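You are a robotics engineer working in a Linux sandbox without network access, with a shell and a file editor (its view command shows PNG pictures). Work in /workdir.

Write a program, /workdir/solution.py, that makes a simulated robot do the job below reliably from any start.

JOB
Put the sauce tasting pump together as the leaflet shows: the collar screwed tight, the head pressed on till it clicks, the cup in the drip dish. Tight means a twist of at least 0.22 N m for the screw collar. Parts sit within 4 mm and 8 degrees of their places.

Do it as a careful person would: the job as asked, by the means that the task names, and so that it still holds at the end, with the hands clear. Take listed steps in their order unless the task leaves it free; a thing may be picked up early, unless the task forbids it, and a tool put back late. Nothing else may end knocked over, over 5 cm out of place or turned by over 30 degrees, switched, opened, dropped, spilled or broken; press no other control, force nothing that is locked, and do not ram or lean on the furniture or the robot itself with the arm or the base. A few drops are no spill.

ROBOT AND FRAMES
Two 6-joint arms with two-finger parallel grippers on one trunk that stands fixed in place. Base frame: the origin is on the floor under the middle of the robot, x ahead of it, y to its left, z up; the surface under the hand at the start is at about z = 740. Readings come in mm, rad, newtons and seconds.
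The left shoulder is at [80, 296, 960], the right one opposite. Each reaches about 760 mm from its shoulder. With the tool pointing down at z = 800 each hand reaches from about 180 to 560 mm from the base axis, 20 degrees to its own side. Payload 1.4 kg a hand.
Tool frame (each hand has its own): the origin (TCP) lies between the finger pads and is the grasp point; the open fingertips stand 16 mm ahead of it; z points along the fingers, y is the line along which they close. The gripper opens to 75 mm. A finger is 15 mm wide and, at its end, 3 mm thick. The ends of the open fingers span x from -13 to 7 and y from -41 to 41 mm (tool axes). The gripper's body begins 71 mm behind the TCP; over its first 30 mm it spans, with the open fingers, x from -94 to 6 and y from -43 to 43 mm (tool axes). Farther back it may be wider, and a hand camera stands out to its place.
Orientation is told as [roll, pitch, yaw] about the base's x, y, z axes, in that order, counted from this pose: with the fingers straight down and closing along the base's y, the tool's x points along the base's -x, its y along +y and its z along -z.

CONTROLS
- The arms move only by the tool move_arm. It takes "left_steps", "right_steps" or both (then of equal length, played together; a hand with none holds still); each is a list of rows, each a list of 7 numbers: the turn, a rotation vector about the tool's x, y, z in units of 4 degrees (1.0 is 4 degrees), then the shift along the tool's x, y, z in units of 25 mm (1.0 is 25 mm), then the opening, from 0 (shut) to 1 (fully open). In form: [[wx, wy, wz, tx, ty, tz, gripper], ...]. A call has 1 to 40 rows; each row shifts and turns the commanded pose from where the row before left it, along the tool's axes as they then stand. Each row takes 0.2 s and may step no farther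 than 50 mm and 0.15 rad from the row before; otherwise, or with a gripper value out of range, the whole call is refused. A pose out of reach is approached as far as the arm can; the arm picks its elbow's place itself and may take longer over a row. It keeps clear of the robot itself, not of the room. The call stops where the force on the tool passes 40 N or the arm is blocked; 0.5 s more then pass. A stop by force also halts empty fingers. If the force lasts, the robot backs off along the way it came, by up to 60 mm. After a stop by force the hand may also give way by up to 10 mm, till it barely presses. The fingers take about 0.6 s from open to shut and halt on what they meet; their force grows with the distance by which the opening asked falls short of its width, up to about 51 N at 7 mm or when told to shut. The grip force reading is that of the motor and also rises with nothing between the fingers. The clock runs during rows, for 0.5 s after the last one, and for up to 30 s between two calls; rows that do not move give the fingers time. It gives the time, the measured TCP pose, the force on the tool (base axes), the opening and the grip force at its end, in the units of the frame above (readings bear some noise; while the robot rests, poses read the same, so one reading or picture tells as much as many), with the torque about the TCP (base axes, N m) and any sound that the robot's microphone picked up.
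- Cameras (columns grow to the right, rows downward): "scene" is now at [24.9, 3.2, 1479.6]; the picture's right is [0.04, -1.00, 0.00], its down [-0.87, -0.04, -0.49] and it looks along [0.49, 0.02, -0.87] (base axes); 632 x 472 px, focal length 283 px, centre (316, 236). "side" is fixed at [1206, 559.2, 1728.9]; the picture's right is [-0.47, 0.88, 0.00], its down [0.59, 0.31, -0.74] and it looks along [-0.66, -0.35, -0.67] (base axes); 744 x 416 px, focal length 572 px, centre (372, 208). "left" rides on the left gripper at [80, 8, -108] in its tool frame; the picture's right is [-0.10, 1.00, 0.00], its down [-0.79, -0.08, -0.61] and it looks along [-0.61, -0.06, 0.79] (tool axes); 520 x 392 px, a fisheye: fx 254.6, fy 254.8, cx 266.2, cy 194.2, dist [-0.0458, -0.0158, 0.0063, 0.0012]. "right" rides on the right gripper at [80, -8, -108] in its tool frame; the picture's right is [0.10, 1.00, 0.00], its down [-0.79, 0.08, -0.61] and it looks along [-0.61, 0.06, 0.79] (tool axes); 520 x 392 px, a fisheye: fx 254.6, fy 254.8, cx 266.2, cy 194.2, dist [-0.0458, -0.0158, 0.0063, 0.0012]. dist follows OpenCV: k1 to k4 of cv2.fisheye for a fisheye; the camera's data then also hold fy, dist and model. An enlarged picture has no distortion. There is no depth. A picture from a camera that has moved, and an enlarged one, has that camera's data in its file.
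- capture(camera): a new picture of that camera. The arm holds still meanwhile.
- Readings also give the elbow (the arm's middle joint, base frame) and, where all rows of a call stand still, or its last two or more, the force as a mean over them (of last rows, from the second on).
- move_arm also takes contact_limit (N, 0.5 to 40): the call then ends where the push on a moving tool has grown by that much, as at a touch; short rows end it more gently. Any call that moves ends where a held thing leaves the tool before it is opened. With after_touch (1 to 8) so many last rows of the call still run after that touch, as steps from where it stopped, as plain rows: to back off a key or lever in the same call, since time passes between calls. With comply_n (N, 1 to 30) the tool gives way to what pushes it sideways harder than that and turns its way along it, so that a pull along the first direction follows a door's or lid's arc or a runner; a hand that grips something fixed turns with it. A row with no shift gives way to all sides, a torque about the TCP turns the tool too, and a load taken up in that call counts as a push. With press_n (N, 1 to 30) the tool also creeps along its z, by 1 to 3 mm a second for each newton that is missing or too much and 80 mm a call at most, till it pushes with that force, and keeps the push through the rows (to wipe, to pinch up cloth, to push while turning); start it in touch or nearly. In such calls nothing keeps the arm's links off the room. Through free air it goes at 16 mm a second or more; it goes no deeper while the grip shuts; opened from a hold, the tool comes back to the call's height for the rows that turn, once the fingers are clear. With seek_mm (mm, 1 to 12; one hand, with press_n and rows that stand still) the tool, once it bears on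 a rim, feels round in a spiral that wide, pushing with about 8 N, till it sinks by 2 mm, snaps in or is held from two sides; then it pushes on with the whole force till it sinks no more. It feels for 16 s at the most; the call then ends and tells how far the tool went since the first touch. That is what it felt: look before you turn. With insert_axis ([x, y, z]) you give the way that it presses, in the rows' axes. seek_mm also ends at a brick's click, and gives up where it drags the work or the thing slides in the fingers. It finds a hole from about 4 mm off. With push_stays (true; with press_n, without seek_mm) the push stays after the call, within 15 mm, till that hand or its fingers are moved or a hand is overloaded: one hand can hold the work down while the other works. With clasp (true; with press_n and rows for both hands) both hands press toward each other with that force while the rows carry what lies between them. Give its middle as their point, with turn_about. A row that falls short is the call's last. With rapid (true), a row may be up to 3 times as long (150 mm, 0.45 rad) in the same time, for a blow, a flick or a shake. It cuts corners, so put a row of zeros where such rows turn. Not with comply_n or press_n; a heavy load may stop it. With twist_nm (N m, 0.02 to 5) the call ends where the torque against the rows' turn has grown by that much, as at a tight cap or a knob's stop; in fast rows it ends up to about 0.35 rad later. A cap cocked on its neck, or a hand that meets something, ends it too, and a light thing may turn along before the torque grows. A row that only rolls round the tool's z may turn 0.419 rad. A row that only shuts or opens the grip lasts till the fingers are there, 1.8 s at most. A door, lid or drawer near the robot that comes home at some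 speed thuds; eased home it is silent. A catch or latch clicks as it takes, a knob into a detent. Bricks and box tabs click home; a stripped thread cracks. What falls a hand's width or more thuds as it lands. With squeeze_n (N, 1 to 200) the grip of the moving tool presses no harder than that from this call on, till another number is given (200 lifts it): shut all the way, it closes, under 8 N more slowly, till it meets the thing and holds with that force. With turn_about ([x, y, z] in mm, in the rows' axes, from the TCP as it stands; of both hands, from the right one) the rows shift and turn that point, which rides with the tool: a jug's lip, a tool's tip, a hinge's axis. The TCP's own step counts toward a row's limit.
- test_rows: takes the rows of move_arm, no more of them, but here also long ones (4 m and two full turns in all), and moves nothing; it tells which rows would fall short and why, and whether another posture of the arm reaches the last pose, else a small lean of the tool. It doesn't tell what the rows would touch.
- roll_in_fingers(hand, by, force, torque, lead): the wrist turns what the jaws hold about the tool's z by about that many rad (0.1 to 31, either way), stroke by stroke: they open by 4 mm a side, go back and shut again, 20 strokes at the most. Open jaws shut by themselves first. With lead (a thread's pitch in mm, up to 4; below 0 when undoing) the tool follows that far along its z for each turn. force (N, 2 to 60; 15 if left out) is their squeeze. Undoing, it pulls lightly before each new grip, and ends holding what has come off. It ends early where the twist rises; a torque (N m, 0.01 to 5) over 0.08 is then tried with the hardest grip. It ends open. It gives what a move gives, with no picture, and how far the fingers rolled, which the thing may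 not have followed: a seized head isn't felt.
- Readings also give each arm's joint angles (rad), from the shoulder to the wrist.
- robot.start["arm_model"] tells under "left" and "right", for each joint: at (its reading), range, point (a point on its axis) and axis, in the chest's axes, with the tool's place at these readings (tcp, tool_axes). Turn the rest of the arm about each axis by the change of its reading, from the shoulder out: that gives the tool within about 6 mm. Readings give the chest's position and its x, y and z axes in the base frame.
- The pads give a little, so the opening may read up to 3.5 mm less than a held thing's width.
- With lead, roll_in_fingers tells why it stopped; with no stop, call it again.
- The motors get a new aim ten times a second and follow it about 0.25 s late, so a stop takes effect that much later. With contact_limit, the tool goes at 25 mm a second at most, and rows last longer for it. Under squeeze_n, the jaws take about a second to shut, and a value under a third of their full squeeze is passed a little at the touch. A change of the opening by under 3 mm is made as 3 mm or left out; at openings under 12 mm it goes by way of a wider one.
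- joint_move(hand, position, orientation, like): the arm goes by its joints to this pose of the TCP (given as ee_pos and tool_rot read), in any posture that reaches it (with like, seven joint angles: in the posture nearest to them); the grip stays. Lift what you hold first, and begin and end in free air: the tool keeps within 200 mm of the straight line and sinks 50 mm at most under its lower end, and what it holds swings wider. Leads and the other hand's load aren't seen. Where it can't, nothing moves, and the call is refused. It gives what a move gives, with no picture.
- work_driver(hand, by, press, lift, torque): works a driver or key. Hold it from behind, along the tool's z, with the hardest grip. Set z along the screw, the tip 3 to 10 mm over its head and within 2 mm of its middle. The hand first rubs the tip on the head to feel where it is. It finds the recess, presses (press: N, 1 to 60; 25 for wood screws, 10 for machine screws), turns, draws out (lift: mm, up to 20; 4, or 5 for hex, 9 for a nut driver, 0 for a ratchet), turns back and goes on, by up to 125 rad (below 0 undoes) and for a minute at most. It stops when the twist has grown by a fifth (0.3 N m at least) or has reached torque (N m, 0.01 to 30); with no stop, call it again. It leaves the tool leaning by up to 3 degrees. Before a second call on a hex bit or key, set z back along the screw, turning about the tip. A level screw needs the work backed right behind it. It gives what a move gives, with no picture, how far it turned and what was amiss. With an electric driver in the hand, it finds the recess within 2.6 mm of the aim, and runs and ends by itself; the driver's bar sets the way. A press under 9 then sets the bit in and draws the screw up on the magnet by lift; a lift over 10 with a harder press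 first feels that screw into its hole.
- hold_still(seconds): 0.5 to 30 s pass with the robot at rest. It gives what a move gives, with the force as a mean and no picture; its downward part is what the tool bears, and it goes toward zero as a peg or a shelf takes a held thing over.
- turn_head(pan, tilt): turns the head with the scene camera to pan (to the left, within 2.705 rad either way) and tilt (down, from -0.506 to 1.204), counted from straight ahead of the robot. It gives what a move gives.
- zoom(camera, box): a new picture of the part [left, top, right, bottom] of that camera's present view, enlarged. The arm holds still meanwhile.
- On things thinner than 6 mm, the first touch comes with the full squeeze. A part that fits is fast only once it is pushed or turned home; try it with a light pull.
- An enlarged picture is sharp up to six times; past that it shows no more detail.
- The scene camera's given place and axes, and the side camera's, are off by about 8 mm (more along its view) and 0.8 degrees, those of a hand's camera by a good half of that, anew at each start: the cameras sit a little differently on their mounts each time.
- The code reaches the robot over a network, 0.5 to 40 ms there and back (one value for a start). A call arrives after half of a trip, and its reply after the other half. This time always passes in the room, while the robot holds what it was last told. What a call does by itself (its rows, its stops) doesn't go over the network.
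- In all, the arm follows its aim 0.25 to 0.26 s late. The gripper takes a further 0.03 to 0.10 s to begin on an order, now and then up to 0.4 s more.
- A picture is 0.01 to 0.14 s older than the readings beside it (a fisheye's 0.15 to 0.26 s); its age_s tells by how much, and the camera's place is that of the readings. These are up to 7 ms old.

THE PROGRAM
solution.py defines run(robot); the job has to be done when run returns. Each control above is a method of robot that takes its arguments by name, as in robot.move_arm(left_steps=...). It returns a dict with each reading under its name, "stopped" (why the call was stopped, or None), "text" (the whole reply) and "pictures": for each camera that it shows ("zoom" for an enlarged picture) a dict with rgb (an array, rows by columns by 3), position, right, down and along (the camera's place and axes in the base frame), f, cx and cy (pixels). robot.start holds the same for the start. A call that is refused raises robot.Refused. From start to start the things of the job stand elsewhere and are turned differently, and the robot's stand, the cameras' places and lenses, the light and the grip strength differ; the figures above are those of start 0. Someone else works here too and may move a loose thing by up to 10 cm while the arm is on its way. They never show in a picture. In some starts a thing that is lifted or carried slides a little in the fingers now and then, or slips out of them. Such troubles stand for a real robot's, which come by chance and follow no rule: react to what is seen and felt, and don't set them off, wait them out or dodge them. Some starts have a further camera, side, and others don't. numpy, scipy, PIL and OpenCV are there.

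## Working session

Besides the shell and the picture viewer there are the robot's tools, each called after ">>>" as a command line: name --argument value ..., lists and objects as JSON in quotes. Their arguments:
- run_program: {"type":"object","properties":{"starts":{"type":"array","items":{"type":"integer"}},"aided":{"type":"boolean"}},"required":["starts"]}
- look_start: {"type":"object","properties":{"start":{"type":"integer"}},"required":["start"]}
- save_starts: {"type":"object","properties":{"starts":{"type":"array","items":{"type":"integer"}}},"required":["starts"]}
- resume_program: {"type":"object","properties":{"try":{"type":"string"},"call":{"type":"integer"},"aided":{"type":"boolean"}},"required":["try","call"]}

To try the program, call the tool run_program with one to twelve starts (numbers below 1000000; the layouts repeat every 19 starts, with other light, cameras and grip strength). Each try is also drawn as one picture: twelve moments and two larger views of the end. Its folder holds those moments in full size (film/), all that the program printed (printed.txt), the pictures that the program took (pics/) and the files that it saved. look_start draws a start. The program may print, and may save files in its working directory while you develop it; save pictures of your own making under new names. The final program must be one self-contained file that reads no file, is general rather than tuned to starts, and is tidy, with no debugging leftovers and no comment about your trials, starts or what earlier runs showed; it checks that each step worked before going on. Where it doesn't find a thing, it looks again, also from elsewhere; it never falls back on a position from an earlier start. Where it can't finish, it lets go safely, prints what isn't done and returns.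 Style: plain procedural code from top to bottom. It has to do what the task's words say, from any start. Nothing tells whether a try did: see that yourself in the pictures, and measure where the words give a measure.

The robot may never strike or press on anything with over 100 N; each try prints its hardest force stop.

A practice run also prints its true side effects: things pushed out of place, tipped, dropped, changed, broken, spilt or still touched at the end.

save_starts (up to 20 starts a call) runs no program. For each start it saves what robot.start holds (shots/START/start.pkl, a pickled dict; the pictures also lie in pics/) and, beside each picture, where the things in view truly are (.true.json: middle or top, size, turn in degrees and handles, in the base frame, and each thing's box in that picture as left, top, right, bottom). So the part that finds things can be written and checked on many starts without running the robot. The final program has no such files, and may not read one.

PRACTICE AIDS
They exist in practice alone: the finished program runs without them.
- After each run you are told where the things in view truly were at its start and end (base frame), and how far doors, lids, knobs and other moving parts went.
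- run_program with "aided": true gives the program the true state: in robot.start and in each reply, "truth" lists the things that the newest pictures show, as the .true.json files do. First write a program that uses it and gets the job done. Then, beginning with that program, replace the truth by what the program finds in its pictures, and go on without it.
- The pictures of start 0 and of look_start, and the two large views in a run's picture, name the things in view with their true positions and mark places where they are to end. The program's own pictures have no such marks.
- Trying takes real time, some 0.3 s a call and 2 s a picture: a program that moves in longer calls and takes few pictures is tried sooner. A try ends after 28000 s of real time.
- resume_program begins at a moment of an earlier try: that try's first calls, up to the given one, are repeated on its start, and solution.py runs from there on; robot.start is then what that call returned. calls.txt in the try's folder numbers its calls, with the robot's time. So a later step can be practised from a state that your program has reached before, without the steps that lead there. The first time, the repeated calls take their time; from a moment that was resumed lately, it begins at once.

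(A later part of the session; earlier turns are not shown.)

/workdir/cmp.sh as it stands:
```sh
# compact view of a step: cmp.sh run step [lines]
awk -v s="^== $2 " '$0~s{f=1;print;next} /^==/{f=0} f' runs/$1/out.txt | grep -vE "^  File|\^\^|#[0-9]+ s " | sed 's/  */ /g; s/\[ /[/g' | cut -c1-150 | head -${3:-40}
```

```bash
cd /workdir; cat src/h_find.py
```

```text
# ---------------------------------------------------------------- finding things

# How a thing can rest, the usual ways first: its direction that points up, and the height of its middle.
RESTS = {
    "leaflet": [(0, 0, 1, 132)], "stand": [(0, 0, 1, 15)], "board": [(0, 0, 1, 8)],
    "head": [(0, 0, 1, 16), (-0.09, 0.95, 0.3, 12.3), (-0.09, -0.95, 0.3, 12.3), (0, 0, -1, 16)],
    "piston": [(0, 0, 1, 33), (1, 0, -0.09, 8.3)],
    "dish": [(0, 0, 1, 8), (0, 0, -1, 8)],
    "collar": [(0, 0, 1, 14), (0, 0, -1, 15), (1, 0, -0.73, 21.8)],
    "jar": [(0, 0, 1, 52), (1, 0, 0, 28), (0, 0, -1, 53)],
    "barrel": [(1, 0, 0.16, 13.5), (0, 0, -1, 56)],
    "cup": [(0, 0, 1, 18), (1, 0, 0.19, 18.7), (0, 0, -1, 18)],
    "spring": [(0, 0, 1, 18), (1, 0, 0, 9)],
    "ball": [(0, 0, 1, 6)],
}
# Ways of standing on an edge from which a part that was upside down tips over into a handier rest.
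TIPPING = {"head": [(0, 1, -0.2, 21.3), (0, -1, -0.2, 21.3)], "cup": [(1, 0, -0.3, 26.4)], "collar": [(1, 0, 0.8, 28.8)],
           "dish": [(0, 1, 0.7, 25.1), (1, 0, 0.7, 28.1)]}
COLOURS = {"head": "red", "piston": "blue", "board": "green", "dish": "dark", "collar": "dark", "barrel": "pale",
           "cup": "pale"}


def rest_poses(name, rest, step):
    """Poses of a thing that rests in this way over the base's origin, turned by steps of so many degrees."""
    T = shift(z=TABLE + rest[3]) @ inv(axes(MIDDLES[name], [1, 0, 0.01], rest[:3]))
    period = SEATS[name].turn if name in SEATS and abs(rest[2]) == 1 else 360
    return spin("z", np.arange(0, period if period > 15 else 1, step) * DEG) @ T


def rest_with(name, up, raised=0):
    """The rest of a part that has this direction up and touches the ground, or something so much higher."""
    balls = part_balls(name, shift(*-np.array(MIDDLES[name])))
    return *up, raised + (balls[:, 3] - balls[:, :3] @ up).max()


def any_rests(name):
    """Ways a part may lie on or against other things, some 18 degrees apart."""
    period = SEATS[name].turn
    return [rest_with(name, spot(spin("z", turn * DEG) @ spin("y", lean), z=1), 6) for lean in np.linspace(0, np.pi, 11)
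            for turn in np.linspace(0, period, max(round(period * np.sin(lean) / 18), 1), endpoint=False)]


def colour_mask(view, name):
    """The pixels whose colour suits a thing."""
    masks = colour_masks(view)
    if name in COLOURS:
        return masks[COLOURS[name]]
    return cv2.blur((masks["pale"] | masks["green"]).astype(np.float32), (41, 41)) > 0.3


def unexplained(view, skip=()):
    """The pixels that show neither the robot nor a known thing, though things may lie on flat and on skipped ones."""
    mask, boxes = np.ones(view.size[::-1], np.uint8), obstacles(skip, room=[])
    for hand in SIDE:
        centres, radii = arm_balls(hand, joints_now(hand), riding_balls(hand))
        boxes += [(shift(*centre), np.full(3, radius), radius) for centre, radius in zip(centres, radii)]
    for T, half, corner in boxes:
        points = carry(T, np.vstack([ring(z, *half[:2], corner, 0, 0)[::4] for z in (-half[2], half[2])]))
        depth = (points - spot(view.T)) @ view.T[:3, 2] - 20
        front, back = points[depth > 0, None], points[depth <= 0]
        cuts = front + (back - front) * (depth[depth > 0, None] / (depth[depth > 0, None] - depth[depth <= 0]))[..., None]
        if len(front) and hull_distance(T, half, corner, spot(view.T)) > 10:
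            outline = cv2.convexHull(project(view, np.vstack([front[:, 0], *cuts])).astype(np.int32))
            cv2.polylines(mask, [outline], True, 0, 7)
            if half[2] > 6 or half[:2].min() < 60:
                cv2.fillConvexPoly(mask, outline, 0)
    return mask


def ground_height(points):
    """How high the board or the stand's plate lifts what lies at these places."""
    height = 0 * points[..., 0]
    for name in {"board", "stand"} & set(state.known):
        T, half, _ = HULLS[name][0]
        height += 2 * half[2] * (np.abs(carry(inv(pose_of(name) @ T), points)[..., :2]) < half[:2] + 3).all(-1)
    return height


def ground_points(view, pixels, height):
    """Where the rays through these pixels are so high over the table."""
    rays = np.column_stack([(pixels - view.middle) / view.f, np.ones(len(pixels))]) @ view.T[:3, :3].T
    return spot(view.T) + rays * ((TABLE + height - view.T[2, 3]) / np.minimum(rays[:, 2], -0.05))[:, None]


def edge_scores(view, layers, name, T, offsets):
    """How well a thing at T matches the edge layers after each of these shifts."""
    central = shift(*offsets.mean(0)) @ T
    points, tangents = contour(SHAPES[name], spot(inv(central) @ view.T), size_of(name) / 6)
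    chosen = np.unique(np.linspace(0, len(points) - 1, 70).astype(int))
    bins = direction_bins(pixels_and_normals(view, central, points[chosen], tangents[chosen])[1])
    moves, score = (offsets @ view.T[:3, :3]).astype(np.float32), 0
    for point, k in zip(carry(inv(view.T) @ T, points[chosen]).astype(np.float32), bins):
        u, v = (((point[i] + moves[:, i]) * view.f / (point[2] + moves[:, 2]) + view.middle[i] + 0.5)
                .astype(int).clip(0, view.size[i] - 1) for i in (0, 1))
        score += layers[k, v, u]
    return score / len(bins)


def guesses(view, name, about=None):
    """For each way a thing may rest and be turned, the pose at which it matches the unexplained edges best.

    About a given point it may lie askew on anything, so there only the very edges of known things are left out.
    """
    askew = about is not None
    beneath = [other for other in standing_things() if askew and other != "leaflet"]
    free = unexplained(view, beneath)
    layers = view.layers * free
    for other in beneath:
        pixels, normals = pixels_and_normals(view, pose_of(other), *visible_edges(view, other, pose_of(other), 3)[:2])
        for (u, v), k in zip(pixels.astype(int), direction_bins(normals)):
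            layers[np.arange(k - 2, k + 3) % BINS, v - 3:v + 5, u - 3:u + 5] = 0
    size = size_of(name) * view.f / norm(ground_points(view, view.size[None] / 2, 0) - spot(view.T))
    layers = np.array([cv2.dilate(layer, np.ones((max(int(size / 18 * askew), 1) * 2 + 1,) * 2)) for layer in layers])
    busy = cv2.blur((layers.max(0) > 0.6).astype(np.float32), (int(1.5 * size),) * 2) > 0.08
    likely = cv2.dilate(colour_mask(view, name) * free, np.ones((7, 7))) & busy
    stride = 3 + askew
    pixels, out = stride * np.argwhere(likely[::stride, ::stride])[:, ::-1], []
    for rest in any_rests(name) if askew else RESTS[name]:
        middles = ground_points(view, pixels, rest[3] + ground_height(ground_points(view, pixels, rest[3] + 4)))
        if askew:
            middles = middles[norm((middles - about)[:, :2], axis=1) < 175]
        elif name in SEATS:
            middles = middles[(np.abs(carry(inv(pose_of("stand")), middles)[:, :2] - [25, -70]) < [265, 570]).all(1)]
        for T in rest_poses(name, rest, 18 if askew else 400 / size) if len(middles) else ():
            if name not in ("leaflet", "stand") or T[0, 0] > 0.7:
                offsets = middles - spot(T, *MIDDLES[name])
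                u, v = project(view, middles).astype(int).clip(0, view.size - 1).T
                score = edge_scores(view, layers, name, T, offsets) - clutter(view, name, shift(*middles.mean(0)))[v, u]
                out.append(Record(score=score.max(), view=view, rest=rest, T=shift(*offsets[score.argmax()]) @ T))
    return out


def rest_allowance(name, T, across):
    """How far off a thing at rest may be; near the board it may lie partly on it."""
    uneven = name in SEATS and np.ptp(ground_height(spot(T, *MIDDLES[name]) + (size_of(name) + 9) * RADIAL)) > 0
    lean = 5 if uneven and name in ("barrel", "head") else 0.3 if abs(T[2, 2]) > 0.999 else 2
    turn = min(400 / size_of(name), 5)
    return spread(lean, turn, across, 4 if uneven else 0.4, T[:3, :3] @ MIDDLES[name])


def colour_share(view, name, T):
    u, v = project(view, part_balls(name, T)[:, :3]).astype(int).clip(0, view.size - 1).T
    return colour_mask(view, name)[v, u].mean()


def merit(view, name, fit):
    """A fit's quality, less if little of the thing shows or its colour is wrong."""
    return fit.quality * min(fit.share + 0.3, 1) * min(colour_share(view, name, fit.T) + 0.4, 1)


def locate(name, views):
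    """Looks for a thing all over these views, makes sure of it in a close-up and adds it to what is known."""
    fits, tested = [], []
    for view in views:
        view.T = camera_now(view.camera)
        place_blockers(view)
    ranked = sorted((g for view in views for g in guesses(view, name)), key=lambda g: -g.score)
    for guess in [g for rest in RESTS[name] for g in [g for g in ranked if g.rest == rest][:5]]:
        range_doubt = along((0.006 if "stand" in state.known else 0.025) * (spot(guess.T) - spot(guess.view.T)))
        guess.doubt = rest_allowance(name, guess.T, 3) + spread(0.7, 0, 0, 2) + range_doubt
        fit = sight(guess.view, name, guess.T, guess.doubt)
        guess.merit = merit(guess.view, name, fit)
        if guess.merit > good_fit(name) + 0.08:
            fits.append(guess)
    for guess in sorted(fits, key=lambda g: 0.13 * (g.rest != RESTS[name][0]) - g.merit
                        + 0.25 * state.mistaken.count((name, g.rest))):
        if all(norm(spot(guess.T) - place) > 10 for place in tested):
            tested.append(spot(guess.T))
            assume(name, guess.T, rest_allowance(name, guess.T, 10))
            note("located", name, guess.merit, guess.view.camera, middle_of(name), guess.T[2, :3])
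            view = photograph(guess.view.camera, middle_of(name), size_of(name) + 20)
            if recognise(view, name, strict=0.08, search=guess.doubt + spread(0.5, 0.5, 2, 1)):
                state.finder[name], state.rest[name] = guess.view.camera, guess.rest
                return
            forget(name)


def askew_poses(view, name, about):
    """The few poses, of all that a part can have about a point, that fit a view best."""
    place_blockers(view)
    ranked, fits = sorted(guesses(view, name, about), key=lambda g: -g.score), []
    while ranked and len(fits) < 30:
        T = ranked[0].T
        ranked = [g for g in ranked if norm(motion_between(T, g.T) * [60, 60, 60, 1, 1, 1]) > 28]
        doubt = spread(7, 7, 3, 3, T[:3, :3] @ MIDDLES[name]) + along(12 * unit(spot(T) - spot(view.T)))
        fits.append(sight(view, name, T, doubt))
    poses = [fit.T for fit in sorted(fits, key=lambda fit: -merit(view, name, fit))[:6]]
    return poses + [T @ shift(z=2 * MIDDLES[name][2]) @ spin("x", np.pi) for T in poses[:2]]


def agreement(views, name, T, first):
    """How well the views agree on a part that the first one shows at T, and the pose that they make of it."""
    out, depth = Record(T=T, total=0, explained=0), 16
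    for view in sorted(views, key=lambda view: view is first):
        doubt = spread(3, 3, 2.5, 2.5, T[:3, :3] @ MIDDLES[name]) + along(depth * unit(spot(T) - spot(first.T)))
        fit = sight(view, name, out.T, doubt)
        gain = fit.quality * min(colour_share(view, name, fit.T) + 0.6, 1) - good_fit(name) - 0.05
        out.total += gain * min(fit.share / 0.5, 1)
        out.explained += gain * fit.length
        if gain > 0 and fit.share > 0.3:
            out.T, depth = fit.T, 2
    return out


def search_round(name, point):
    """Looks for a part in any pose at all about a point, from the head and from both hands."""
    views, poses = [], []
    for camera in ("scene", *SIDE):
        with suppress(NoWay):
            if camera in SIDE:
                look_from(camera, point, [(0.3, -0.7 * SIDE[camera], -1)], 270, 50)
            views.append(look_about(camera, point))
            poses += [(T, views[-1]) for T in askew_poses(views[-1], name, point)]
    best = max((agreement(views, name, *pose) for pose in [*poses, (seat_of(name), views[0])]), key=lambda a: a.explained)
    note("search round", name, best.total, len(views), spot(best.T, *MIDDLES[name]), best.T[2, :3])
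    if best.total > 0.3:
        assume(name, best.T, spread(4, 4, 4, 4, best.T[:3, :3] @ MIDDLES[name]))
        state.finder[name] = state.rest[name] = None
        for view in views[1:]:
            recognise(view, name)
    park()
    if name in state.known:
        recognise(photograph("scene", middle_of(name), size_of(name) + 20), name)
    return name in state.known


def missing_parts():
    return [name for name in RESTS if name in SEATS and name not in state.known]


def table_spots():
    return [spot(pose_of("stand"), x, y) for x in (-160, 60) for y in (-130, 130, -400, 400)]


def search_from_head():
    if missing_parts():
        views = [photograph("scene", point, 150) for point in table_spots()]
        for name in missing_parts():
            locate(name, views)


def search_from_hands(wanted):
    """The hands' cameras go over the table till all parts are found, and more closely for the one wanted now."""
    for distance, slant in ((300, -0.3), (260, 0.4)):
        for point in table_spots():
            hand = "left" if point[1] > pose_of("stand")[1, 3] else "right"
            if wanted in missing_parts() or (missing_parts() and slant < 0):
                with suppress(NoWay):
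                    look_from(hand, point, [(slant, 0, -1)], distance, 50)
                    view = photograph(hand, point, 0.55 * distance)
                    for name in missing_parts():
                        locate(name, [view])
                    travel(hand, PARKED)


def maybe_askew(name):
    """Whether a part has fallen, or has been sought in vain as if it lay flat."""
    return name != "ball" and (name in state.fallen or state.tries > 2)


def check_table(wanted):
    """Looks whether the loose parts still lie where they were, and finds those that do not."""
    park()
    views = [photograph("scene", spot(pose_of("stand"), -30, y), 230) for y in (-250, 250)]
    for name in SEATS:
        if name in state.known and name not in state.fitted and state.finder[name] == "scene":
            view, allowance = views[int(middle_of(name)[1] > pose_of("stand")[1, 3])], nudge_allowance(name, 1.5)
            if not recognise(view, name, allowance, strict=0.12):
                if recognise(photograph("scene", middle_of(name), size_of(name) + 20), name, allowance) is False:
                    note("gone", name)
                    forget(name)
    was_over_seat = over_seat(wanted)
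    if maybe_askew(wanted):
        forget(wanted)
        for point in state.last_seen.get(wanted, []) + table_spots() * (state.tries % 4 == 3):
            if search_round(wanted, point):
                break
    search_from_head()
    search_from_hands(wanted)
    if wanted not in state.known:
        if not was_over_seat:
            raise Trouble(f"the {wanted} is nowhere to be seen")
        assume(wanted, seat_of(wanted), spread(3, 3, 3, 5))


def turn_head(pan, tilt):
    command("turn_head", pan=pan, tilt=tilt)
    picture = state.robot.capture(camera="scene")["pictures"]["scene"]
    T = axes(picture["position"], picture["right"], picture["along"])
    assume("scene", T, spread(0.6, 0.6, 5, 5) + along(18 * T[:3, 2]))
    if "stand" in state.known:
        recognise(photograph("scene", middle_of("stand"), 160), "stand")


def survey():
    """Finds the stand, the leaflet, the board and the parts, and learns the errors of both arms."""
    park()
    for pan, tilt in ((0, 1.05), (0.3, 0.95), (-0.3, 1.15)):
        turn_head(pan, tilt)
        for name, point in (("stand", (420, 0, TABLE)), ("leaflet", (600, 220, 870)), ("board", (370, 240, TABLE))):
            for radius in (270, 400):
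                if name not in state.known:
                    locate(name, [photograph("scene", np.array(point), radius)])
        if {"stand", "leaflet", "board"} <= set(state.known):
            break
    if "stand" not in state.known:
        raise Trouble("the stand is nowhere to be seen")
    if pan:
        turn_head(0, 1.05)
    search_from_head()
    for hand in SIDE:
        calibrate(hand)
```

```bash
cd /workdir; cat src/h_plan.py; cat src/b_shapes.py
```

```text
# ---------------------------------------------------------------- choosing how to hold a part

def seat(on, at, entry, turn=15, fall=0.0, sink=5.0, slack=3.5, lean=4.0):
    """Where a part belongs on another.

    The part first meets anything entry mm over the place where it is let go, and drops by fall from there. It is
    lowered till it bears, by up to sink mm too far. It fits again after a turn by so many degrees, and counts as
    seated within slack mm of its height and lean degrees.
    """
    return Record(on=on, at=at, entry=entry, turn=turn, fall=fall, sink=sink, slack=slack, lean=lean * DEG)


SEATS = {
    "jar": seat("stand", shift(z=12), 28, turn=90, slack=4),
    "barrel": seat("jar", shift(z=7.1), 98),
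    "ball": seat("barrel", shift(z=58.4), 0, fall=62.6, sink=0, slack=15, lean=90),
    "spring": seat("barrel", shift(z=57.4), 17, fall=37.6, sink=0, slack=12, lean=20),
    "piston": seat("barrel", shift(z=93), 19, slack=5, lean=9),
    "collar": seat("jar", shift(z=102.7), 65),
    "head": seat("piston", shift(z=53.5), 14, turn=360, lean=6),
    "dish": seat("stand", shift(-73.4, 0, 9.5) @ spin("z", 90 * DEG), 5, turn=180, sink=2, slack=2.2, lean=3),
    "cup": seat("dish", shift(z=3.8), 12.5, sink=0.5),
}
# What the cameras go by while a part is set down, if not just by the thing that it goes onto; the plainest first.
LANDMARKS = {"barrel": ("stand", "jar"), "collar": ("piston", "barrel", "jar"), "head": ("collar", "piston"),
             "cup": ("stand", "dish")}
HOVER, LIFT, RELEASE, STROKE = 16.0, 70.0, 9.0, 25.0
HOPELESS = 2.5


def grip(width, heights, pad, squeeze, azimuths=range(360), slide=0.0, walls=(0,), give=5, tilt=180, room=20, cost=0.0):
    """A way to hold a part where it is this wide; it reads up to give mm less under the squeeze.

    The pads' point (x, z) goes to a height on its axis or on a wall so far off it, and may slide along flat sides.
    """
    return Record(width=width, heights=heights, pad=(pad[0], 0, pad[1]), squeeze=squeeze, azimuths=list(azimuths),
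                  slide=slide, walls=walls, least=max(width - give, 0.6), tilt=tilt, opening=min(width + room, 75),
                  cost=cost, grasps=None)


ALONG_SPOUT = [*range(78, 102), *range(258, 282)]
GRIPS = {
    "jar": [grip(56, (62, 74), (-3, 4), 30, range(0, 360, 90)), grip(42.5, (96, 99), (-2, 6), 30, room=24, cost=0.3)],
    "barrel": [grip(27, (109, 111.5), (-1, 10), 30, room=17), grip(26.2, (66, 80), (-1, 9), 30, room=17),
               grip(8, (30, 40), (0, 11.5), 30, cost=0.5)],
    "ball": [grip(12, (0, 0), (0, 12.2), 10, tilt=40, room=16),
             grip(12, (0, 0), (0.3, 12.5), 10, slide=3, tilt=50, room=10, cost=0.4)],
    "spring": [grip(18, (30, 32), (-2, 8), 10, room=18), grip(18, (27, 31), (0, 11), 10, room=18, cost=0.2)],
    "piston": [grip(11, (50, 58), (-2, 7), 25), grip(11, (32, 45), (0, 12), 25, cost=0.2)],
    "collar": [grip(51.4, (11, 13), (-3, 8), 30)],
    "head": [grip(38, (28, 28), (-2, 8), 40), grip(38, (29, 31), (0, 11.5), 40, ALONG_SPOUT, room=14, cost=0.5),
             grip(21, (2, 6), (0, 10.5), 30, ALONG_SPOUT, room=16, cost=0.8)],
    "dish": [grip(52, (13, 15), (-0.5, 11.5), 15, (0, 180), 17), grip(60, (13, 15), (-0.5, 11.5), 15, (90, 270), 14),
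             grip(2, (12, 13), (-0.5, 11.5), 15, (0, 180), 12, (-24.7, 24.7), cost=0.15),
             grip(2, (12, 13), (-0.5, 11.5), 15, (90, 270), 9, (-28.7, 28.7), cost=0.15)],
    "cup": [grip(44, (32, 35), (-2, 7), 3, give=12), grip(37, (6, 10), (-1, 8), 3, give=12, cost=0.8)],
}


def seat_of(name):
    """A part's pose when it is fitted; the head's spout points to the dish."""
    T = pose_of(SEATS[name].on) @ SEATS[name].at
    return axes(spot(T), -pose_of("stand")[:3, 0], UP) if name == "head" else T


def turned_copies(name, T):
    """The poses of a part that serve as well as T."""
    copies = T @ spin("z", np.arange(0, 360, SEATS[name].turn) * DEG)
    leans = (0, -0.4, 0.4) if name == "ball" else (0,)
    return np.vstack([copies @ spin("x", a) @ spin("y", b) for a in leans for b in leans])


def release_poses(name):
    return turned_copies(name, shift(z=SEATS[name].fall) @ seat_of(name))


def grasps_of(name, hold, count=8000):
    """Tool poses in a part's frame at which the fingers touch it with their pads only."""
    if hold.grasps is None:
        slides, tilts = rng.uniform(-1, 1, (2, count))
        grasps = (shift(z=rng.uniform(*hold.heights, count)) @ spin("z", rng.choice(hold.azimuths, count) * DEG)
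                  @ shift(slides * hold.slide, rng.choice(hold.walls, count)) @ spin("y", tilts * hold.tilt * DEG)
                  @ DOWN @ inv(shift(*hold.pad)))
        balls = hand_balls(hold.width + 6)
        hold.grasps = grasps[distance_to(HULLS[name], carry(grasps, balls[:, :3]), balls[:, 3], 5.0) > 2.3]
    return hold.grasps


def awkwardness(hand, tools, rises, opening, boxes):
    """How near the arm comes to its stops or to touching anything on a vertical line over each tool pose.

    Zero is ideal, 1 is barely clear, and from HOPELESS on it will not do.
    """
    q, balls = solve_joints(hand, shift(z=np.array(rises))[:, None] @ tools), hand_balls(opening)
    balls[:, 3] += np.clip(-balls[:, 2] / 15, 0, 6)
    cost = np.exp((0.045 - joint_slack(hand, q).min(0)) / 0.08) + (tools[:, 2, 1] / 0.25) ** 2
    good = np.flatnonzero(cost < 1.4)
    good = good[np.argsort(cost[good] > 1, kind="stable")[:600]]
    total = np.full(len(tools), np.inf)
    total[good] = cost[good] + np.exp((0.5 - clearance(hand, q[:, good], balls, boxes, PARKED).min(0)) / 3)
    return total


def drawbacks(name, hand, start, grasps):
    """Counts against grasps whose camera sees the part end on or behind another, and those like one that failed."""
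    eyes = spot(grasps @ CAMERA[hand]) - MIDDLES[name]
    cost = 0.5 * np.exp((unit(eyes)[:, 2] - 1) / 0.06)
    lines = carry(start, MIDDLES[name] + eyes[:, None] * np.linspace(0.1, 0.7, 8)[:, None]) + np.outer(np.arange(8), 3 * UP)
    cost += 0.5 * (distance_to(obstacles([name, *state.fitted]), lines, np.zeros(8), 10.0) < 6)
    for failed_name, failed_hand, failed in state.failed:
        if (failed_name, failed_hand) == (name, hand):
            cost += 0.7 * (((start @ grasps)[:, :3, :3] * failed[:3, :3]).sum((1, 2)) > 2.6)
    return cost


def pick_costs(name, hand, hold, tools, boxes):
    return awkwardness(hand, tools, (5 * (name == "ball"), 12, 30, LIFT), hold.opening, boxes)


def picks(name, start):
    """For each hand and way of holding, the grasps by which a part can be taken from this pose, the easiest first."""
    out, boxes = [], obstacles(moved={name: start})
    for hold in GRIPS[name]:
        for hand in SIDE:
            grasps = grasps_of(name, hold)
            grasps = grasps[np.abs((start @ grasps)[:, 2, 1]) < 0.25]
            costs = pick_costs(name, hand, hold, start @ grasps, boxes)
            grasps, costs = grasps[costs < HOPELESS], costs[costs < HOPELESS]
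            costs += hold.cost + drawbacks(name, hand, start, grasps)
            out.append((hand, hold, grasps[np.argsort(costs)], np.sort(costs)))
    return out


def seating_costs(name, hand, hold, tools, entry, boxes):
    """The awkwardness of setting a part down; the head is pressed on, which takes a wrist that stands over it."""
    pressed = name == "head" and tools[0, 2, 3] > TABLE + 100
    cost = awkwardness(hand, tools, (-STROKE * pressed, entry / 2, entry + HOVER), hold.width + RELEASE, boxes)
    return cost + pressed * (norm((spot(tools @ inv(FLANGE)) - spot(tools))[:, :2], axis=1) / 130) ** 2


def best_carry(name, choices, goals, entry):
    """The easiest of these picks by which a part gets to one of these goals: a hand, a grasp and the goal; or None.

    Of grasps that are much alike, or differ only by a turn about a round part, only the easiest is tried.
    """
    best, least, boxes = None, np.inf, obstacles([name])
    for hand, hold, grasps, costs in choices:
        untried = (joint_slack(hand, solve_joints(hand, goals[:, None] @ grasps)) > 0.045).any(0)
        traits = grasps[:, 2 * (len(goals) > 4):3] * [25, 25, 25, 0.6]
        for k in np.flatnonzero(untried):
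            if untried[k] and costs[k] < least:
                untried &= norm(traits - traits[k], axis=(1, 2)) > 1
                placing = seating_costs(name, hand, hold, goals @ grasps[k], entry, boxes)
                if placing.min() < 1.5 and costs[k] + placing.min() < least:
                    least = costs[k] + placing.min()
                    best = Record(hand=hand, hold=hold, grasp=grasps[k], goal=goals[placing.argmin()], cost=least)
    return best


def free_places(name, rests, count=3000):
    """Poses in which a part rests in these ways on a free stretch of the table, the upright and the roomy ones first."""
    x, y, _ = carry(pose_of("stand"), rng.uniform([-170, -400, 0], [60, 430, 0], (count, 3))).T
    rests = np.array([rest_poses(name, rest, 360)[0] for rest in rests if rest[2] != -1])
    places = shift(x, y) @ spin("z", rng.uniform(0, 2 * np.pi, count)) @ rng.choice(rests, count)
    balls = part_balls(name, EYE)
    room = distance_to(obstacles([name]), carry(places, balls[:, :3]), balls[:, 3], 45.0)
    order = np.argsort(np.abs(x - 370) / 10 + rng.normal(0, 8, count) - room - 10 * places[:, 2, 2])
    return places[order[room[order] > 12]]


def plan_carry(name):
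    """A carry straight to the part's seat, or else to a place on the table from which there is an easier one."""
    choices, entry = picks(name, pose_of(name)), SEATS[name].entry
    direct, detours = best_carry(name, choices, release_poses(name), entry), []
    if direct and direct.cost < 1.4:
        return direct, True
    tipping = TIPPING.get(name, []) if pose_of(name)[2, 2] < -0.3 else []
    for place in free_places(name, RESTS[name][bool(tipping):] + tipping)[:500]:
        first = best_carry(name, choices, turned_copies(name, place), 15)
        if first:
            second = best_carry(name, picks(name, place), release_poses(name), entry)
            detours.append((first.cost + (second.cost if second else HOPELESS), first, bool(second)))
        if sum(leads_on for *_, leads_on in detours) > 3 or len(detours) > 40:
            break
    cost, first, _ = min(detours, key=lambda detour: detour[0], default=(np.inf, None, False))
    if direct and direct.cost < cost + 0.3:
        return direct, True
    if not first:
        state.mistaken.append((name, state.rest.get(name)))
        forget(name)
        raise Trouble(f"no hand can get at the {name}")
    return first, False


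def cup_shape(narrowing=1.0, at=EYE):
    """The thin cup, which turns oval in a grip."""
    outer, inner = ([(z, r * narrowing, r, r * narrowing) for z, r in rows]
                    for rows in (((0, 15.6), (34.5, 21.2), (34.51, 22.2), (36, 22.2)), ((1, 14.8), (36, 20.9))))
    return [solid(outer, inner, at, soft=(2, 3, -2))]


COIL = np.linspace(0, 8, 129)
SHAPES = {
    "jar": [solid([(0, 28, 28, 8), (82.2, 28, 28, 8), (85.5, 21.25)], [(3, 18.55), (85.5, 18.55)],
                  soft=(1, 3, -1, -2), clear=True),
            solid([(85.5, 21.25), (105, 21.25)], [(85.5, 18.55), (105, 18.55)], soft=(-1,)),
            solid([(0, 26.6, 26.6, 9.8)])],
    "barrel": [solid([(0, 4), (46, 4), (52, 13.1), (97.9, 13.1), (97.91, 20.5), (100.5, 20.5), (100.51, 13.5), (112, 13.5)],
                     [(54, 11.4), (112, 11.4)], soft=(-1,))],
    "ball": [Record(kind="ball", radius=6.0, in_open=True)],
    "spring": [wire(np.stack([8.25 * np.cos(2 * np.pi * COIL), 8.25 * np.sin(2 * np.pi * COIL),
                              np.interp(COIL, [0, 1, 7, 8], [0.8, 2.5, 33.5, 35.2])], 1), 0.77)],
    "piston": [solid([(0, 10), (14.7, 10), (14.71, 5.45), (65.1, 5.45), (67, 4.5)], soft=(4,))],
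    "collar": [solid([(0, 25.7), (15.9, 25.6), (15.91, 17.7), (29, 16)], [(26, 6.15), (29, 6.15)], soft=(-1,))],
    "head": [solid([(0, 10.5), (25.2, 10.5), (25.21, 18.5), (27, 19), (29.5, 19), (32, 17.5)], soft=(2, 4, 5)),
             wire([(12, 0, 18.4), (64, 0, 16.6), (67, 0, 16), (69.7, 0, 14.2), (71.4, 0, 11.6), (72, 0, 8.5), (72, 0, 2)], 4)],
    "dish": [solid([(0, 28.7, 25, 2.5), (16, 30, 26, 4.3)], [(3.2, 26.5, 22.3, 1), (16, 27.9, 23.7, 3.5)])],
    "cup": cup_shape(),
    "stand": [solid([(z, 77.7, 75, 0.2, -33.2) for z in (0, 9.5)], soft=(1,)),
              solid([(9.5, 33.1, 33.1, 0.2), (39.8, 32.35, 32.35, 0.2)], [(9.5, 29.75, 29.75, 0.2), (39.8, 30.3, 30.3, 0.2)]),
              solid([(z, 29.65, 33.7, 0.2) for z in (9.5, 14.75)], [(z, 28, 32.05, 0.2) for z in (9.5, 14.75)], shift(-73.4)),
              solid([(0, 9.8, 29.4, 0.2)], at=shift(-32.8, 0, 24.25) @ spin("y", -90 * DEG))],
    "board": [solid([(0, 85, 115, 2.7), (8, 85, 115, 2.7)]), peg(45, 75, 11, 54, 4), peg(45, 0, 14, 14.5, 9.5),
              peg(45, -75, 5, 22), peg(-45, 75, 5, 22), peg(-45, 0, 7, 16, 3.2)],
    "leaflet": [solid([(z, 0.3, half, 0.2) for z in heights], at=spin("y", 29 * DEG), clear=True)
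                for half, heights in ((210, (0, 305)), (202, (8, 96, 184, 272)), (101, (8, 272)), (0.3, (8, 272)))],
}
HULLS = {name: hulls(shape) for name, shape in SHAPES.items()}
HULLS["spring"] = hulls([solid([(0, 9), (36, 9)])])
HULLS["cup"] = hulls([solid([(0, 15.6), (19, 18.7), (34.5, 21.2), (36, 22.2)])])
HULLS["leaflet"] = hulls([solid([(z, 9, 218, 1) for z in (0, 313)], at=spin("y", 29 * DEG)),
                          block((-12, 190), (-218, 218), (0, 14))])
HULLS["dish"] = hulls([block((-30, 30), (-26, 26), (0, 3.2))]
                      + [block((x - 1, x + 1), (-26, 26), (0, 16)) for x in (-29, 29)]
                      + [block((-30, 30), (y - 1, y + 1), (0, 16)) for y in (-25, 25)])
MIDDLES = {"jar": (0, 0, 52), "barrel": (0, 0, 56), "ball": (0, 0, 0), "spring": (0, 0, 18), "piston": (0, 0, 33),
           "collar": (0, 0, 14), "head": (28, 0, 16), "dish": (0, 0, 8), "cup": (0, 0, 18), "stand": (-30, 0, 15),
           "board": (0, 0, 8), "leaflet": (76, 0, 132)}
FINGER = np.array([(-58, -93, 25), (-43, -58, 20), (-30, -40.5, 15.3), (-11.5, -26, 7.6), (0, -19, 5.6), (8, -12.25, 4.2),
                   (13, -7.7, 3.3), (15.7, -5, 2.8)])
FINGER_BACK = 5.6


def finger_shapes(opening):
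    """Both fingers in the tool frame; FINGER lists height, slanted edge and thickness."""
    return [solid([(z, (FINGER_BACK - x) / 2, thick / 2, 0.1, (FINGER_BACK + x) / 2, side * (opening + thick) / 2)
                   for z, x, thick in FINGER], soft=range(len(FINGER))) for side in (1, -1)]
```

```bash
cd /workdir; grep -n "TROUBLE\|FAILED" runs/046_*/out.txt | cut -c1-200; sh cmp.sh 046_start147 5 60
```

```text
runs/046_start146/out.txt:122:    TROUBLE the robot refused a call: row 8 steps farther than a row can; nothing moved
runs/046_start146/out.txt:204:    TROUBLE the ball is not where it was
runs/046_start146/out.txt:262:    TROUBLE the spring is not where it was
runs/046_start147/out.txt:142:    TROUBLE the barrel is stuck short of its seat
runs/046_start147/out.txt:278:    TROUBLE the spring is stuck short of its seat
runs/046_start147/out.txt:393:    TROUBLE the collar is not where it was
runs/046_start147/out.txt:504:    TROUBLE the right hand met something
runs/046_start149/out.txt:257:    TROUBLE the spring is not where it was
runs/046_start149/out.txt:270:    TROUBLE the spring is not where it was
runs/046_start149/out.txt:294:    TROUBLE the spring lies badly in the fingers
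runs/046_start149/out.txt:297:    TROUBLE the spring lies badly in the fingers
runs/046_start149/out.txt:300:    TROUBLE the spring lies badly in the fingers
runs/046_start149/out.txt:325:    TROUBLE no hand can get at the spring
runs/046_start149/out.txt:666:    TROUBLE the dish is stuck short of its seat
runs/046_start149/out.txt:702:    TROUBLE the dish is stuck short of its seat
runs/046_start150/out.txt:303:    TROUBLE the spring is stuck short of its seat
runs/046_start151/out.txt:179:    TROUBLE the fingers do not get down to the ball
runs/046_start154/out.txt:289:    TROUBLE the spring is stuck short of its seat
runs/046_start154/out.txt:495:    TROUBLE the collar does not sit right
runs/046_start158/out.txt:142:    TROUBLE the right arm was stopped: stopped in row 9 (right hand): the held thing left the tool; the commanded pose is now the measured one
== 5 the spring in the barrel at call 516 t 543
 plan right True 0.23 18 14.21
 #103 r stand q0.79 sh0.69 s2 d[0.2 -0.2 0.1][-0.2 3. 0.7]
 #104 r spring q0.48 sh1.00 s2 d[0.9 0.6 -0.1][-1.2 1.6 0.3]
 #105 r spring q0.42 sh1.00 s1 d[0.5 0.2 1.4][0.6 0.4 0.4]
 #106 r spring q0.35 sh1.00 s0 d[0.2 -0.2 0.5][0.2 0.5 0.7]
 take: missing -1.19 lag [1.26 -0.47 0.11]
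 #107 r spring q0.31 sh1.00 s1 d[0.4 -0.2 0.8][-0.5 0.2 0.3]
 width 17.7 force 12.2
 grasp off [-0. 0.24 0.07 -0.42 -0.84 -1.75]
 #108 r spring q0.52 sh0.99 s0 d[-0.5 -0.5 0.5][0.7 -1.2 0.7]
 goal cost 0.37
 #109 r spring q0.49 sh0.99 s0 d[0. 0.2 0.6][-0.7 -0.4 0.8]
 goal cost 0.46
 #111 r barrel q0.73 sh0.75 s2 d[-0. 0. -0.1][2.8 -0.9 1.3]
 #111 l barrel q0.76 sh0.66 s0 d[0.1 0.1 0.1][0.8 1.1 -0.2]
 #111 r spring q0.52 sh0.99 s1 d[0.6 -1.3 -0.1][1.3 0.7 0.9]
 #111 l spring q0.53 sh0.76 s5 d[0.2 -0.1 -0.1][0.6 -0.2 -2. ]
 off [-0.66 1.03 0.2 1.29 -1.85 1.31]
 #113 r barrel q0.64 sh0.74 s1 d[0.1 -0. -0. ][1.6 -0.1 1. ]
 #113 l barrel q0.68 sh0.65 s0 d[0. 0. -0.][-0.1 0.3 -0. ]
 #113 r spring q0.51 sh0.99 s1 d[-0.4 -0. 0. ][-1. -0.4 -1. ]
 #113 l spring q0.60 sh0.75 s1 d[-0.2 0.4 -0.2][0.1 0.4 -0. ]
 off [0.68 -0.42 -0.32 2.86 0.77 4.76]
 #115 r barrel q0.68 sh0.74 s0 d[-0.1 -0. -0.1][0.9 -0.5 0.3]
 #115 l barrel q0.71 sh0.65 s0 d[0. 0. -0.][-0.2 0.2 -0. ]
 #115 r spring q0.50 sh0.99 s2 d[1.7 -3.1 0.3][2. 0.9 1.4]
 #115 l spring q0.44 sh0.74 s3 d[-0. -0.3 0.3][-0.4 -0.6 -0.5]
 off [-1.59 3.38 -0.26 -1.82 -0.87 0.2 ]
 #117 r barrel q0.59 sh0.78 s2 d[0.1 -0.1 0. ][2.1 1.4 1.2]
 #117 l barrel q0.69 sh0.65 s0 d[0.1 -0.1 0. ][-0.2 -0.1 0.3]
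 #117 r spring q0.52 sh0.99 s1 d[-1.4 2.7 0.3][-0.5 -0.2 -0.4]
 #117 l spring q0.54 sh0.77 s3 d[0.2 -0.3 0.5][-0.7 -0.9 0.1]
 off [1.72 -2.69 -0.41 2.66 2.18 2.4 ]
 #119 r barrel q0.66 sh0.76 s0 d[-0. -0. 0.][0.1 0.3 0.3]
 #119 l barrel q0.72 sh0.65 s0 d[0. -0. -0.][-0.3 0.2 0.1]
 #119 r spring q0.51 sh0.98 s0 d[0.9 -1.8 0.1][0.5 0. 0.5]
 #119 l spring q0.48 sh0.74 s2 d[0.1 -0.1 0.1][1. 0.2 -1.9]
 off [-0.77 1.89 -0.5 -1.77 -1.02 0.96]
 fit: lag [1.37 -0.79 -8.67]
 #121 r barrel q0.61 sh0.74 s0 d[0. -0. 0.][0. 0.2 -0.5]
 #121 l barrel q0.65 sh0.65 s0 d[0.1 -0.1 -0. ][-0.1 0.3 0.1]
 #121 r spring q0.49 sh0.99 s1 d[-0.4 1.3 0.3][-0.7 0. -1.1]
 #121 l spring q0.50 sh0.75 s2 d[-0.2 0. 0.2][-1.4 -0.7 1. ]
 fit: off [-0.35 1.06 0.34 -1.37 -0.43 14.15]
 TROUBLE the spring is stuck short of its seat
 #122 r spring q0.49 sh0.99 s1 d[-1.4 4.2 1.1][-1. -0.4 -0.4]
 goal cost 0.57
 #123 r spring q0.51 sh0.98 s0 d[-0.1 0.1 1.5][0. -0.1 -0.1]
 goal cost 0.57
 #125 r barrel q0.74 sh0.75 s0 d[-0. 0.1 -0. ][-0.5 -0.4 -0.2]
 #125 l barrel q0.72 sh0.66 s0 d[0.1 0.1 -0. ][-1.3 0.4 -1. ]
 #125 r spring q0.51 sh0.98 s1 d[0.4 -2.2 -0.9][0.9 0.1 1.9]
 #125 l spring q0.52 sh0.75 s8 d[0.1 0.1 0.5][1.3 -0.2 -3. ]
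 off [-0.2 2.02 0.73 -3.68 -0.22 1.97]
 #127 r barrel q0.71 sh0.74 s0 d[0. 0.1 0.1][-0.2 0.8 -0.1]
 #127 l barrel q0.70 sh0.67 s0 d[-0. -0.1 -0. ][0. 0.3 0.4]
 #127 r spring q0.52 sh0.98 s2 d[-0.9 1.5 1. ][0.1 0.2 2.7]
 #127 l spring q0.63 sh0.67 s1 d[-0. 0.4 0.1][-0.6 0. 0.8]
 off [1.11 -1.73 -0.81 0.19 1.08 -0.83]
```

```bash
cd /workdir; sed -n 112,126p runs/046_start146/out.txt | cut -c1-160; sed -n 272,279p runs/046_start146/calls.txt | cut -c1-300; echo; sed -n 250,330p runs/046_start149/out.txt | sed 's/  */ /g' | cut -c1-140
```

```text
      #72 r barrel q0.78 sh0.96 s0 d[-0.1  0.4  0.2][0.5 0.3 0.7]
      #73 r barrel q0.80 sh0.81 s0 d[-0.1 -0.2 -0.1][-0.1 -0.1  0.4]
    take: missing 0.03 lag [0.08 1.07 0.06]
      #74 r barrel q0.82 sh0.90 s0 d[-0.3  0.5  0. ][ 0.2  0.2 -0.6]
    width 6.5 force 34.2
    grasp off [-0.05  0.17  0.46  0.48  0.68 -0.45]
      #75 r barrel q0.84 sh0.42 s0 d[ 0.3 -0.1  0.3][ 0.5 -0.9  0.3]
    goal cost 0.86
      #76 r barrel q0.79 sh0.42 s0 d[-0.  -0.2  0. ][ 1.  -0.1 -0.1]
    goal cost 0.84
    TROUBLE the robot refused a call: row 8 steps farther than a row can; nothing moved
      #78 s ball q0.52 sh1.00 s0 d[ 0. -0.  0.][ 0. -0.  0.]
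      #78 s spring q0.58 sh1.00 s0 d[-0.   0.   0.1][0.1 0.1 0. ]
      #78 s piston q0.91 sh1.00 s0 d[-0.  0.  0.][-0.  0.  0.]
      #78 s collar q0.89 sh1.00 s0 d[-0.1 -0.2  0. ][0.  0.  0.1]
272 331.4 s move_arm
273 332.2 s move_arm
274 332.9 s move_arm
275 333.8 s move_arm
276 335.1 s move_arm
277 336.1 s move_arm
278 336.8 s move_arm
279 339.2 s move_arm

 #109 l spring q0.01 sh1.00 s0 d[ 0. 0. -0.][-1.9 0.3 0. ]
 located spring 0.53 left [362.64 490.77 749. ] [1. 0. 0.]
 #111 l spring q0.30 sh1.00 s5 d[-2.1 0.7 8.3][-1.2 -2.6 -2.2]
 located spring 0.5 left [364.49 500.86 749. ] [1. 0. 0.]
 #112 l spring q0.28 sh1.00 s8 d[ 1.8 -0.7 11.3][-1.7 -3. -2.6]
 located spring 0.45 left [362.64 490.77 749. ] [1. 0. 0.]
 #113 l spring q0.33 sh1.00 s4 d[ 1.4 0. -4.4][-2.2 -3.7 -2.2]
 TROUBLE the spring is not where it was
 #115 s piston q0.87 sh1.00 s0 d[-0. 0.1 0.1][ 0.1 0. -0.1]
 #115 s collar q0.89 sh1.00 s0 d[-0. 0. -0.][-0. 0. 0.1]
 #115 s head q0.87 sh0.80 s0 d[-0. -0. -0.][-0.1 -0. 0.1]
 #115 s dish q0.82 sh1.00 s0 d[-0.1 -0.3 0.1][-0.2 0.1 0.3]
 #115 s cup q0.67 sh1.00 s0 d[-0. -0.1 0. ][0. 0.1 0. ]
 located spring 0.59 scene [364.04 463.28 749. ] [1. 0. 0.]
 #124 s spring q0.59 sh1.00 s6 d[ -0.3 0.2 -11.7][-0.7 1.2 -0.2]
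 plan left True 0.88 18 13.38
 #125 l board q0.75 sh0.56 s2 d[ 0.3 0. -0.1][-1.7 1.4 -0.9]
 #126 l spring q0.16 sh1.00 s1 d[ 0. -0. -0.7][-2.2 -1.9 -0.1]
 located spring 0.63 left [358.05 458.67 758. ] [0. 0. 1.]
 #128 l spring q0.51 sh1.00 s1 d[ 0.5 -0.4 -0.3][ 0.7 -1. -0.3]
 TROUBLE the spring is not where it was
 #130 s piston q0.88 sh1.00 s0 d[-0. 0.1 0. ][ 0.1 0. -0.1]
 #130 s collar q0.89 sh1.00 s0 d[-0. 0. -0.][-0.1 -0. 0.1]
 #130 s head q0.87 sh0.80 s0 d[ 0. -0.1 0.1][-0.1 -0.1 0.1]
 #130 s dish q0.82 sh1.00 s0 d[-0.1 -0.3 0. ][-0.2 0.1 0.3]
 #130 s cup q0.69 sh1.00 s0 d[-0.1 -0.1 -0. ][ 0.1 -0.3 -0. ]
 #131 s board q0.70 sh0.24 s0 d[-0. -0.1 0.1][-0.3 -0.2 0. ]
 #132 l board q0.69 sh0.97 s2 d[ 0.4 0.1 -0.6][-0.5 -0.4 -0.9]
 #133 r board q0.65 sh0.56 s3 d[ 0.2 -0.2 0.2][ 5.7 -1. 3.2]
 search round spring 0.62 3 [356.28 455.49 760.76] [0.04 0.05 1. ]
 #133 l spring q0.57 sh1.00 s4 d[-10.3 -5.2 0.5][ 3. -1. -1.1]
 #133 r spring q0.46 sh1.00 s2 d[-0.1 -0.3 0.2][-2.8 0.5 1.3]
 #134 s spring q0.51 sh1.00 s1 d[0.3 0.2 0.3][-0.3 0.6 0.8]
 plan left True 0.45 18 17.18
 #135 l board q0.89 sh0.11 s0 d[ 0. -0. -0.1][0.3 0.3 0.1]
 #136 l spring q0.41 sh1.00 s1 d[0.9 0.3 0.3][-0. -0.8 -0.2]
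 #137 l spring q0.33 sh1.00 s1 d[ 0.4 -0.1 1.1][ 0.4 -0.1 0.1]
 #138 l spring q0.29 sh1.00 s2 d[0.5 0.1 0.5][-0.2 1.3 0.6]
 take: missing -0.83 lag [-0.53 0.48 0.57]
 #139 l spring q0.27 sh1.00 s1 d[0.4 0.4 0.6][0.7 0.3 0.1]
 width 17.3 force 10.3
 grasp off [ 0.04 -0.04 -0.01 -0.57 -1.33 -1.67]
 #140 l spring q0.52 sh0.97 s3 d[ 9.2 6.4 -1. ][-0.2 0.1 -0.3]
 goal cost inf
 TROUBLE the spring lies badly in the fingers
 #141 l spring q0.53 sh0.97 s0 d[1.7 1. 0.2][-0.1 0.1 -0.2]
 goal cost inf
 TROUBLE the spring lies badly in the fingers
 #142 l spring q0.53 sh0.97 s0 d[0.1 0.1 0. ][ 0. -0. 0.]
 goal cost inf
 TROUBLE the spring lies badly in the fingers
 #143 l spring q0.53 sh0.97 s0 d[-0. 0. -0.1][ 0.1 -0. 0. ]
 goal cost 0.01
 #144 l spring q0.47 sh0.96 s0 d[-0.2 0.4 -0.1][-0.1 0.1 0.2]
 goal cost 0.0
 #145 l spring q0.51 sh1.00 s0 d[ 0.1 -0.4 -0.1][-0.3 -1.1 1.1]
 #147 s spring q0.59 sh1.00 s0 d[ 0. -0. -0.][ 0.1 -0.1 0. ]
 #147 s piston q0.87 sh1.00 s0 d[-0. 0.1 0. ][ 0. -0. -0.1]
 #147 s collar q0.89 sh1.00 s0 d[-0. 0. 0.][-0. 0.1 0. ]
 #147 s head q0.87 sh0.80 s0 d[-0. 0. 0.][-0.1 -0. 0.1]
 #147 s dish q0.82 sh1.00 s0 d[-0.1 -0.3 0. ][-0.2 0.1 0.3]
 #147 s cup q0.69 sh1.00 s0 d[-0.1 -0.1 -0. ][0. 0.1 0. ]
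 #148 s board q0.64 sh0.43 s3 d[-0.2 -0. 0.2][ 1.2 -0.3 0.6]
 #148 s stand q0.86 sh0.74 s1 d[-0.1 -0. -0.2][ 0.9 -0.4 -0.7]
 #148 s piston q0.87 sh1.00 s0 d[0. 0. 0.][ 0. 0. -0.1]
 #149 l board q0.74 sh0.26 s1 d[-0. -0. -0.3][-0.2 -0.8 -0.3]
 #149 l stand q0.70 sh0.87 s1 d[ 0. 0. -0.1][ 0.5 -0. 0.9]
 #149 l piston q0.68 sh0.83 s0 d[ 0. -0.2 -0.3][ 0.1 -0. 0.1]
 #150 r board q0.70 sh0.99 s1 d[-0.2 -0.3 0.3][-1.6 2.1 1.4]
 #150 r stand q0.82 sh0.57 s2 d[-0.1 -0.2 0.2][ 1.5 -1.1 0.8]
 #150 r piston q0.76 sh1.00 s1 d[-0.1 -0.1 0.1][-0.2 0.9 1. ]
 search round spring 0.77 3 [402.84 108.95 760.53] [-0.02 0. -1. ]
 #150 l spring q0.60 sh1.00 s0 d[ 0.1 -0.3 -0. ][-0.6 0.3 0.5]
 #150 r spring q0.63 sh1.00 s0 d[-0.2 -0.2 0.2][ 0.3 -0.6 -0.8]
 #151 s spring q0.70 sh1.00 s0 d[-0.1 -0.1 0.1][ 0.3 -0.2 0.1]
 TROUBLE no hand can get at the spring
 #153 s piston q0.90 sh1.00 s0 d[-0. 0.1 0. ][-0.3 -0.9 -0. ]
 #153 s collar q0.88 sh1.00 s0 d[-0. 0. 0.][-0. -0. 0.]
 #153 s head q0.87 sh0.80 s0 d[-0. -0. -0.][-0.1 -0.1 0.1]
 #153 s dish q0.82 sh1.00 s0 d[-0.1 -0.2 0. ][-0.2 0.1 0.3]
 #153 s cup q0.67 sh1.00 s0 d[-0. -0. 0.][-0. 0.2 0. ]
```

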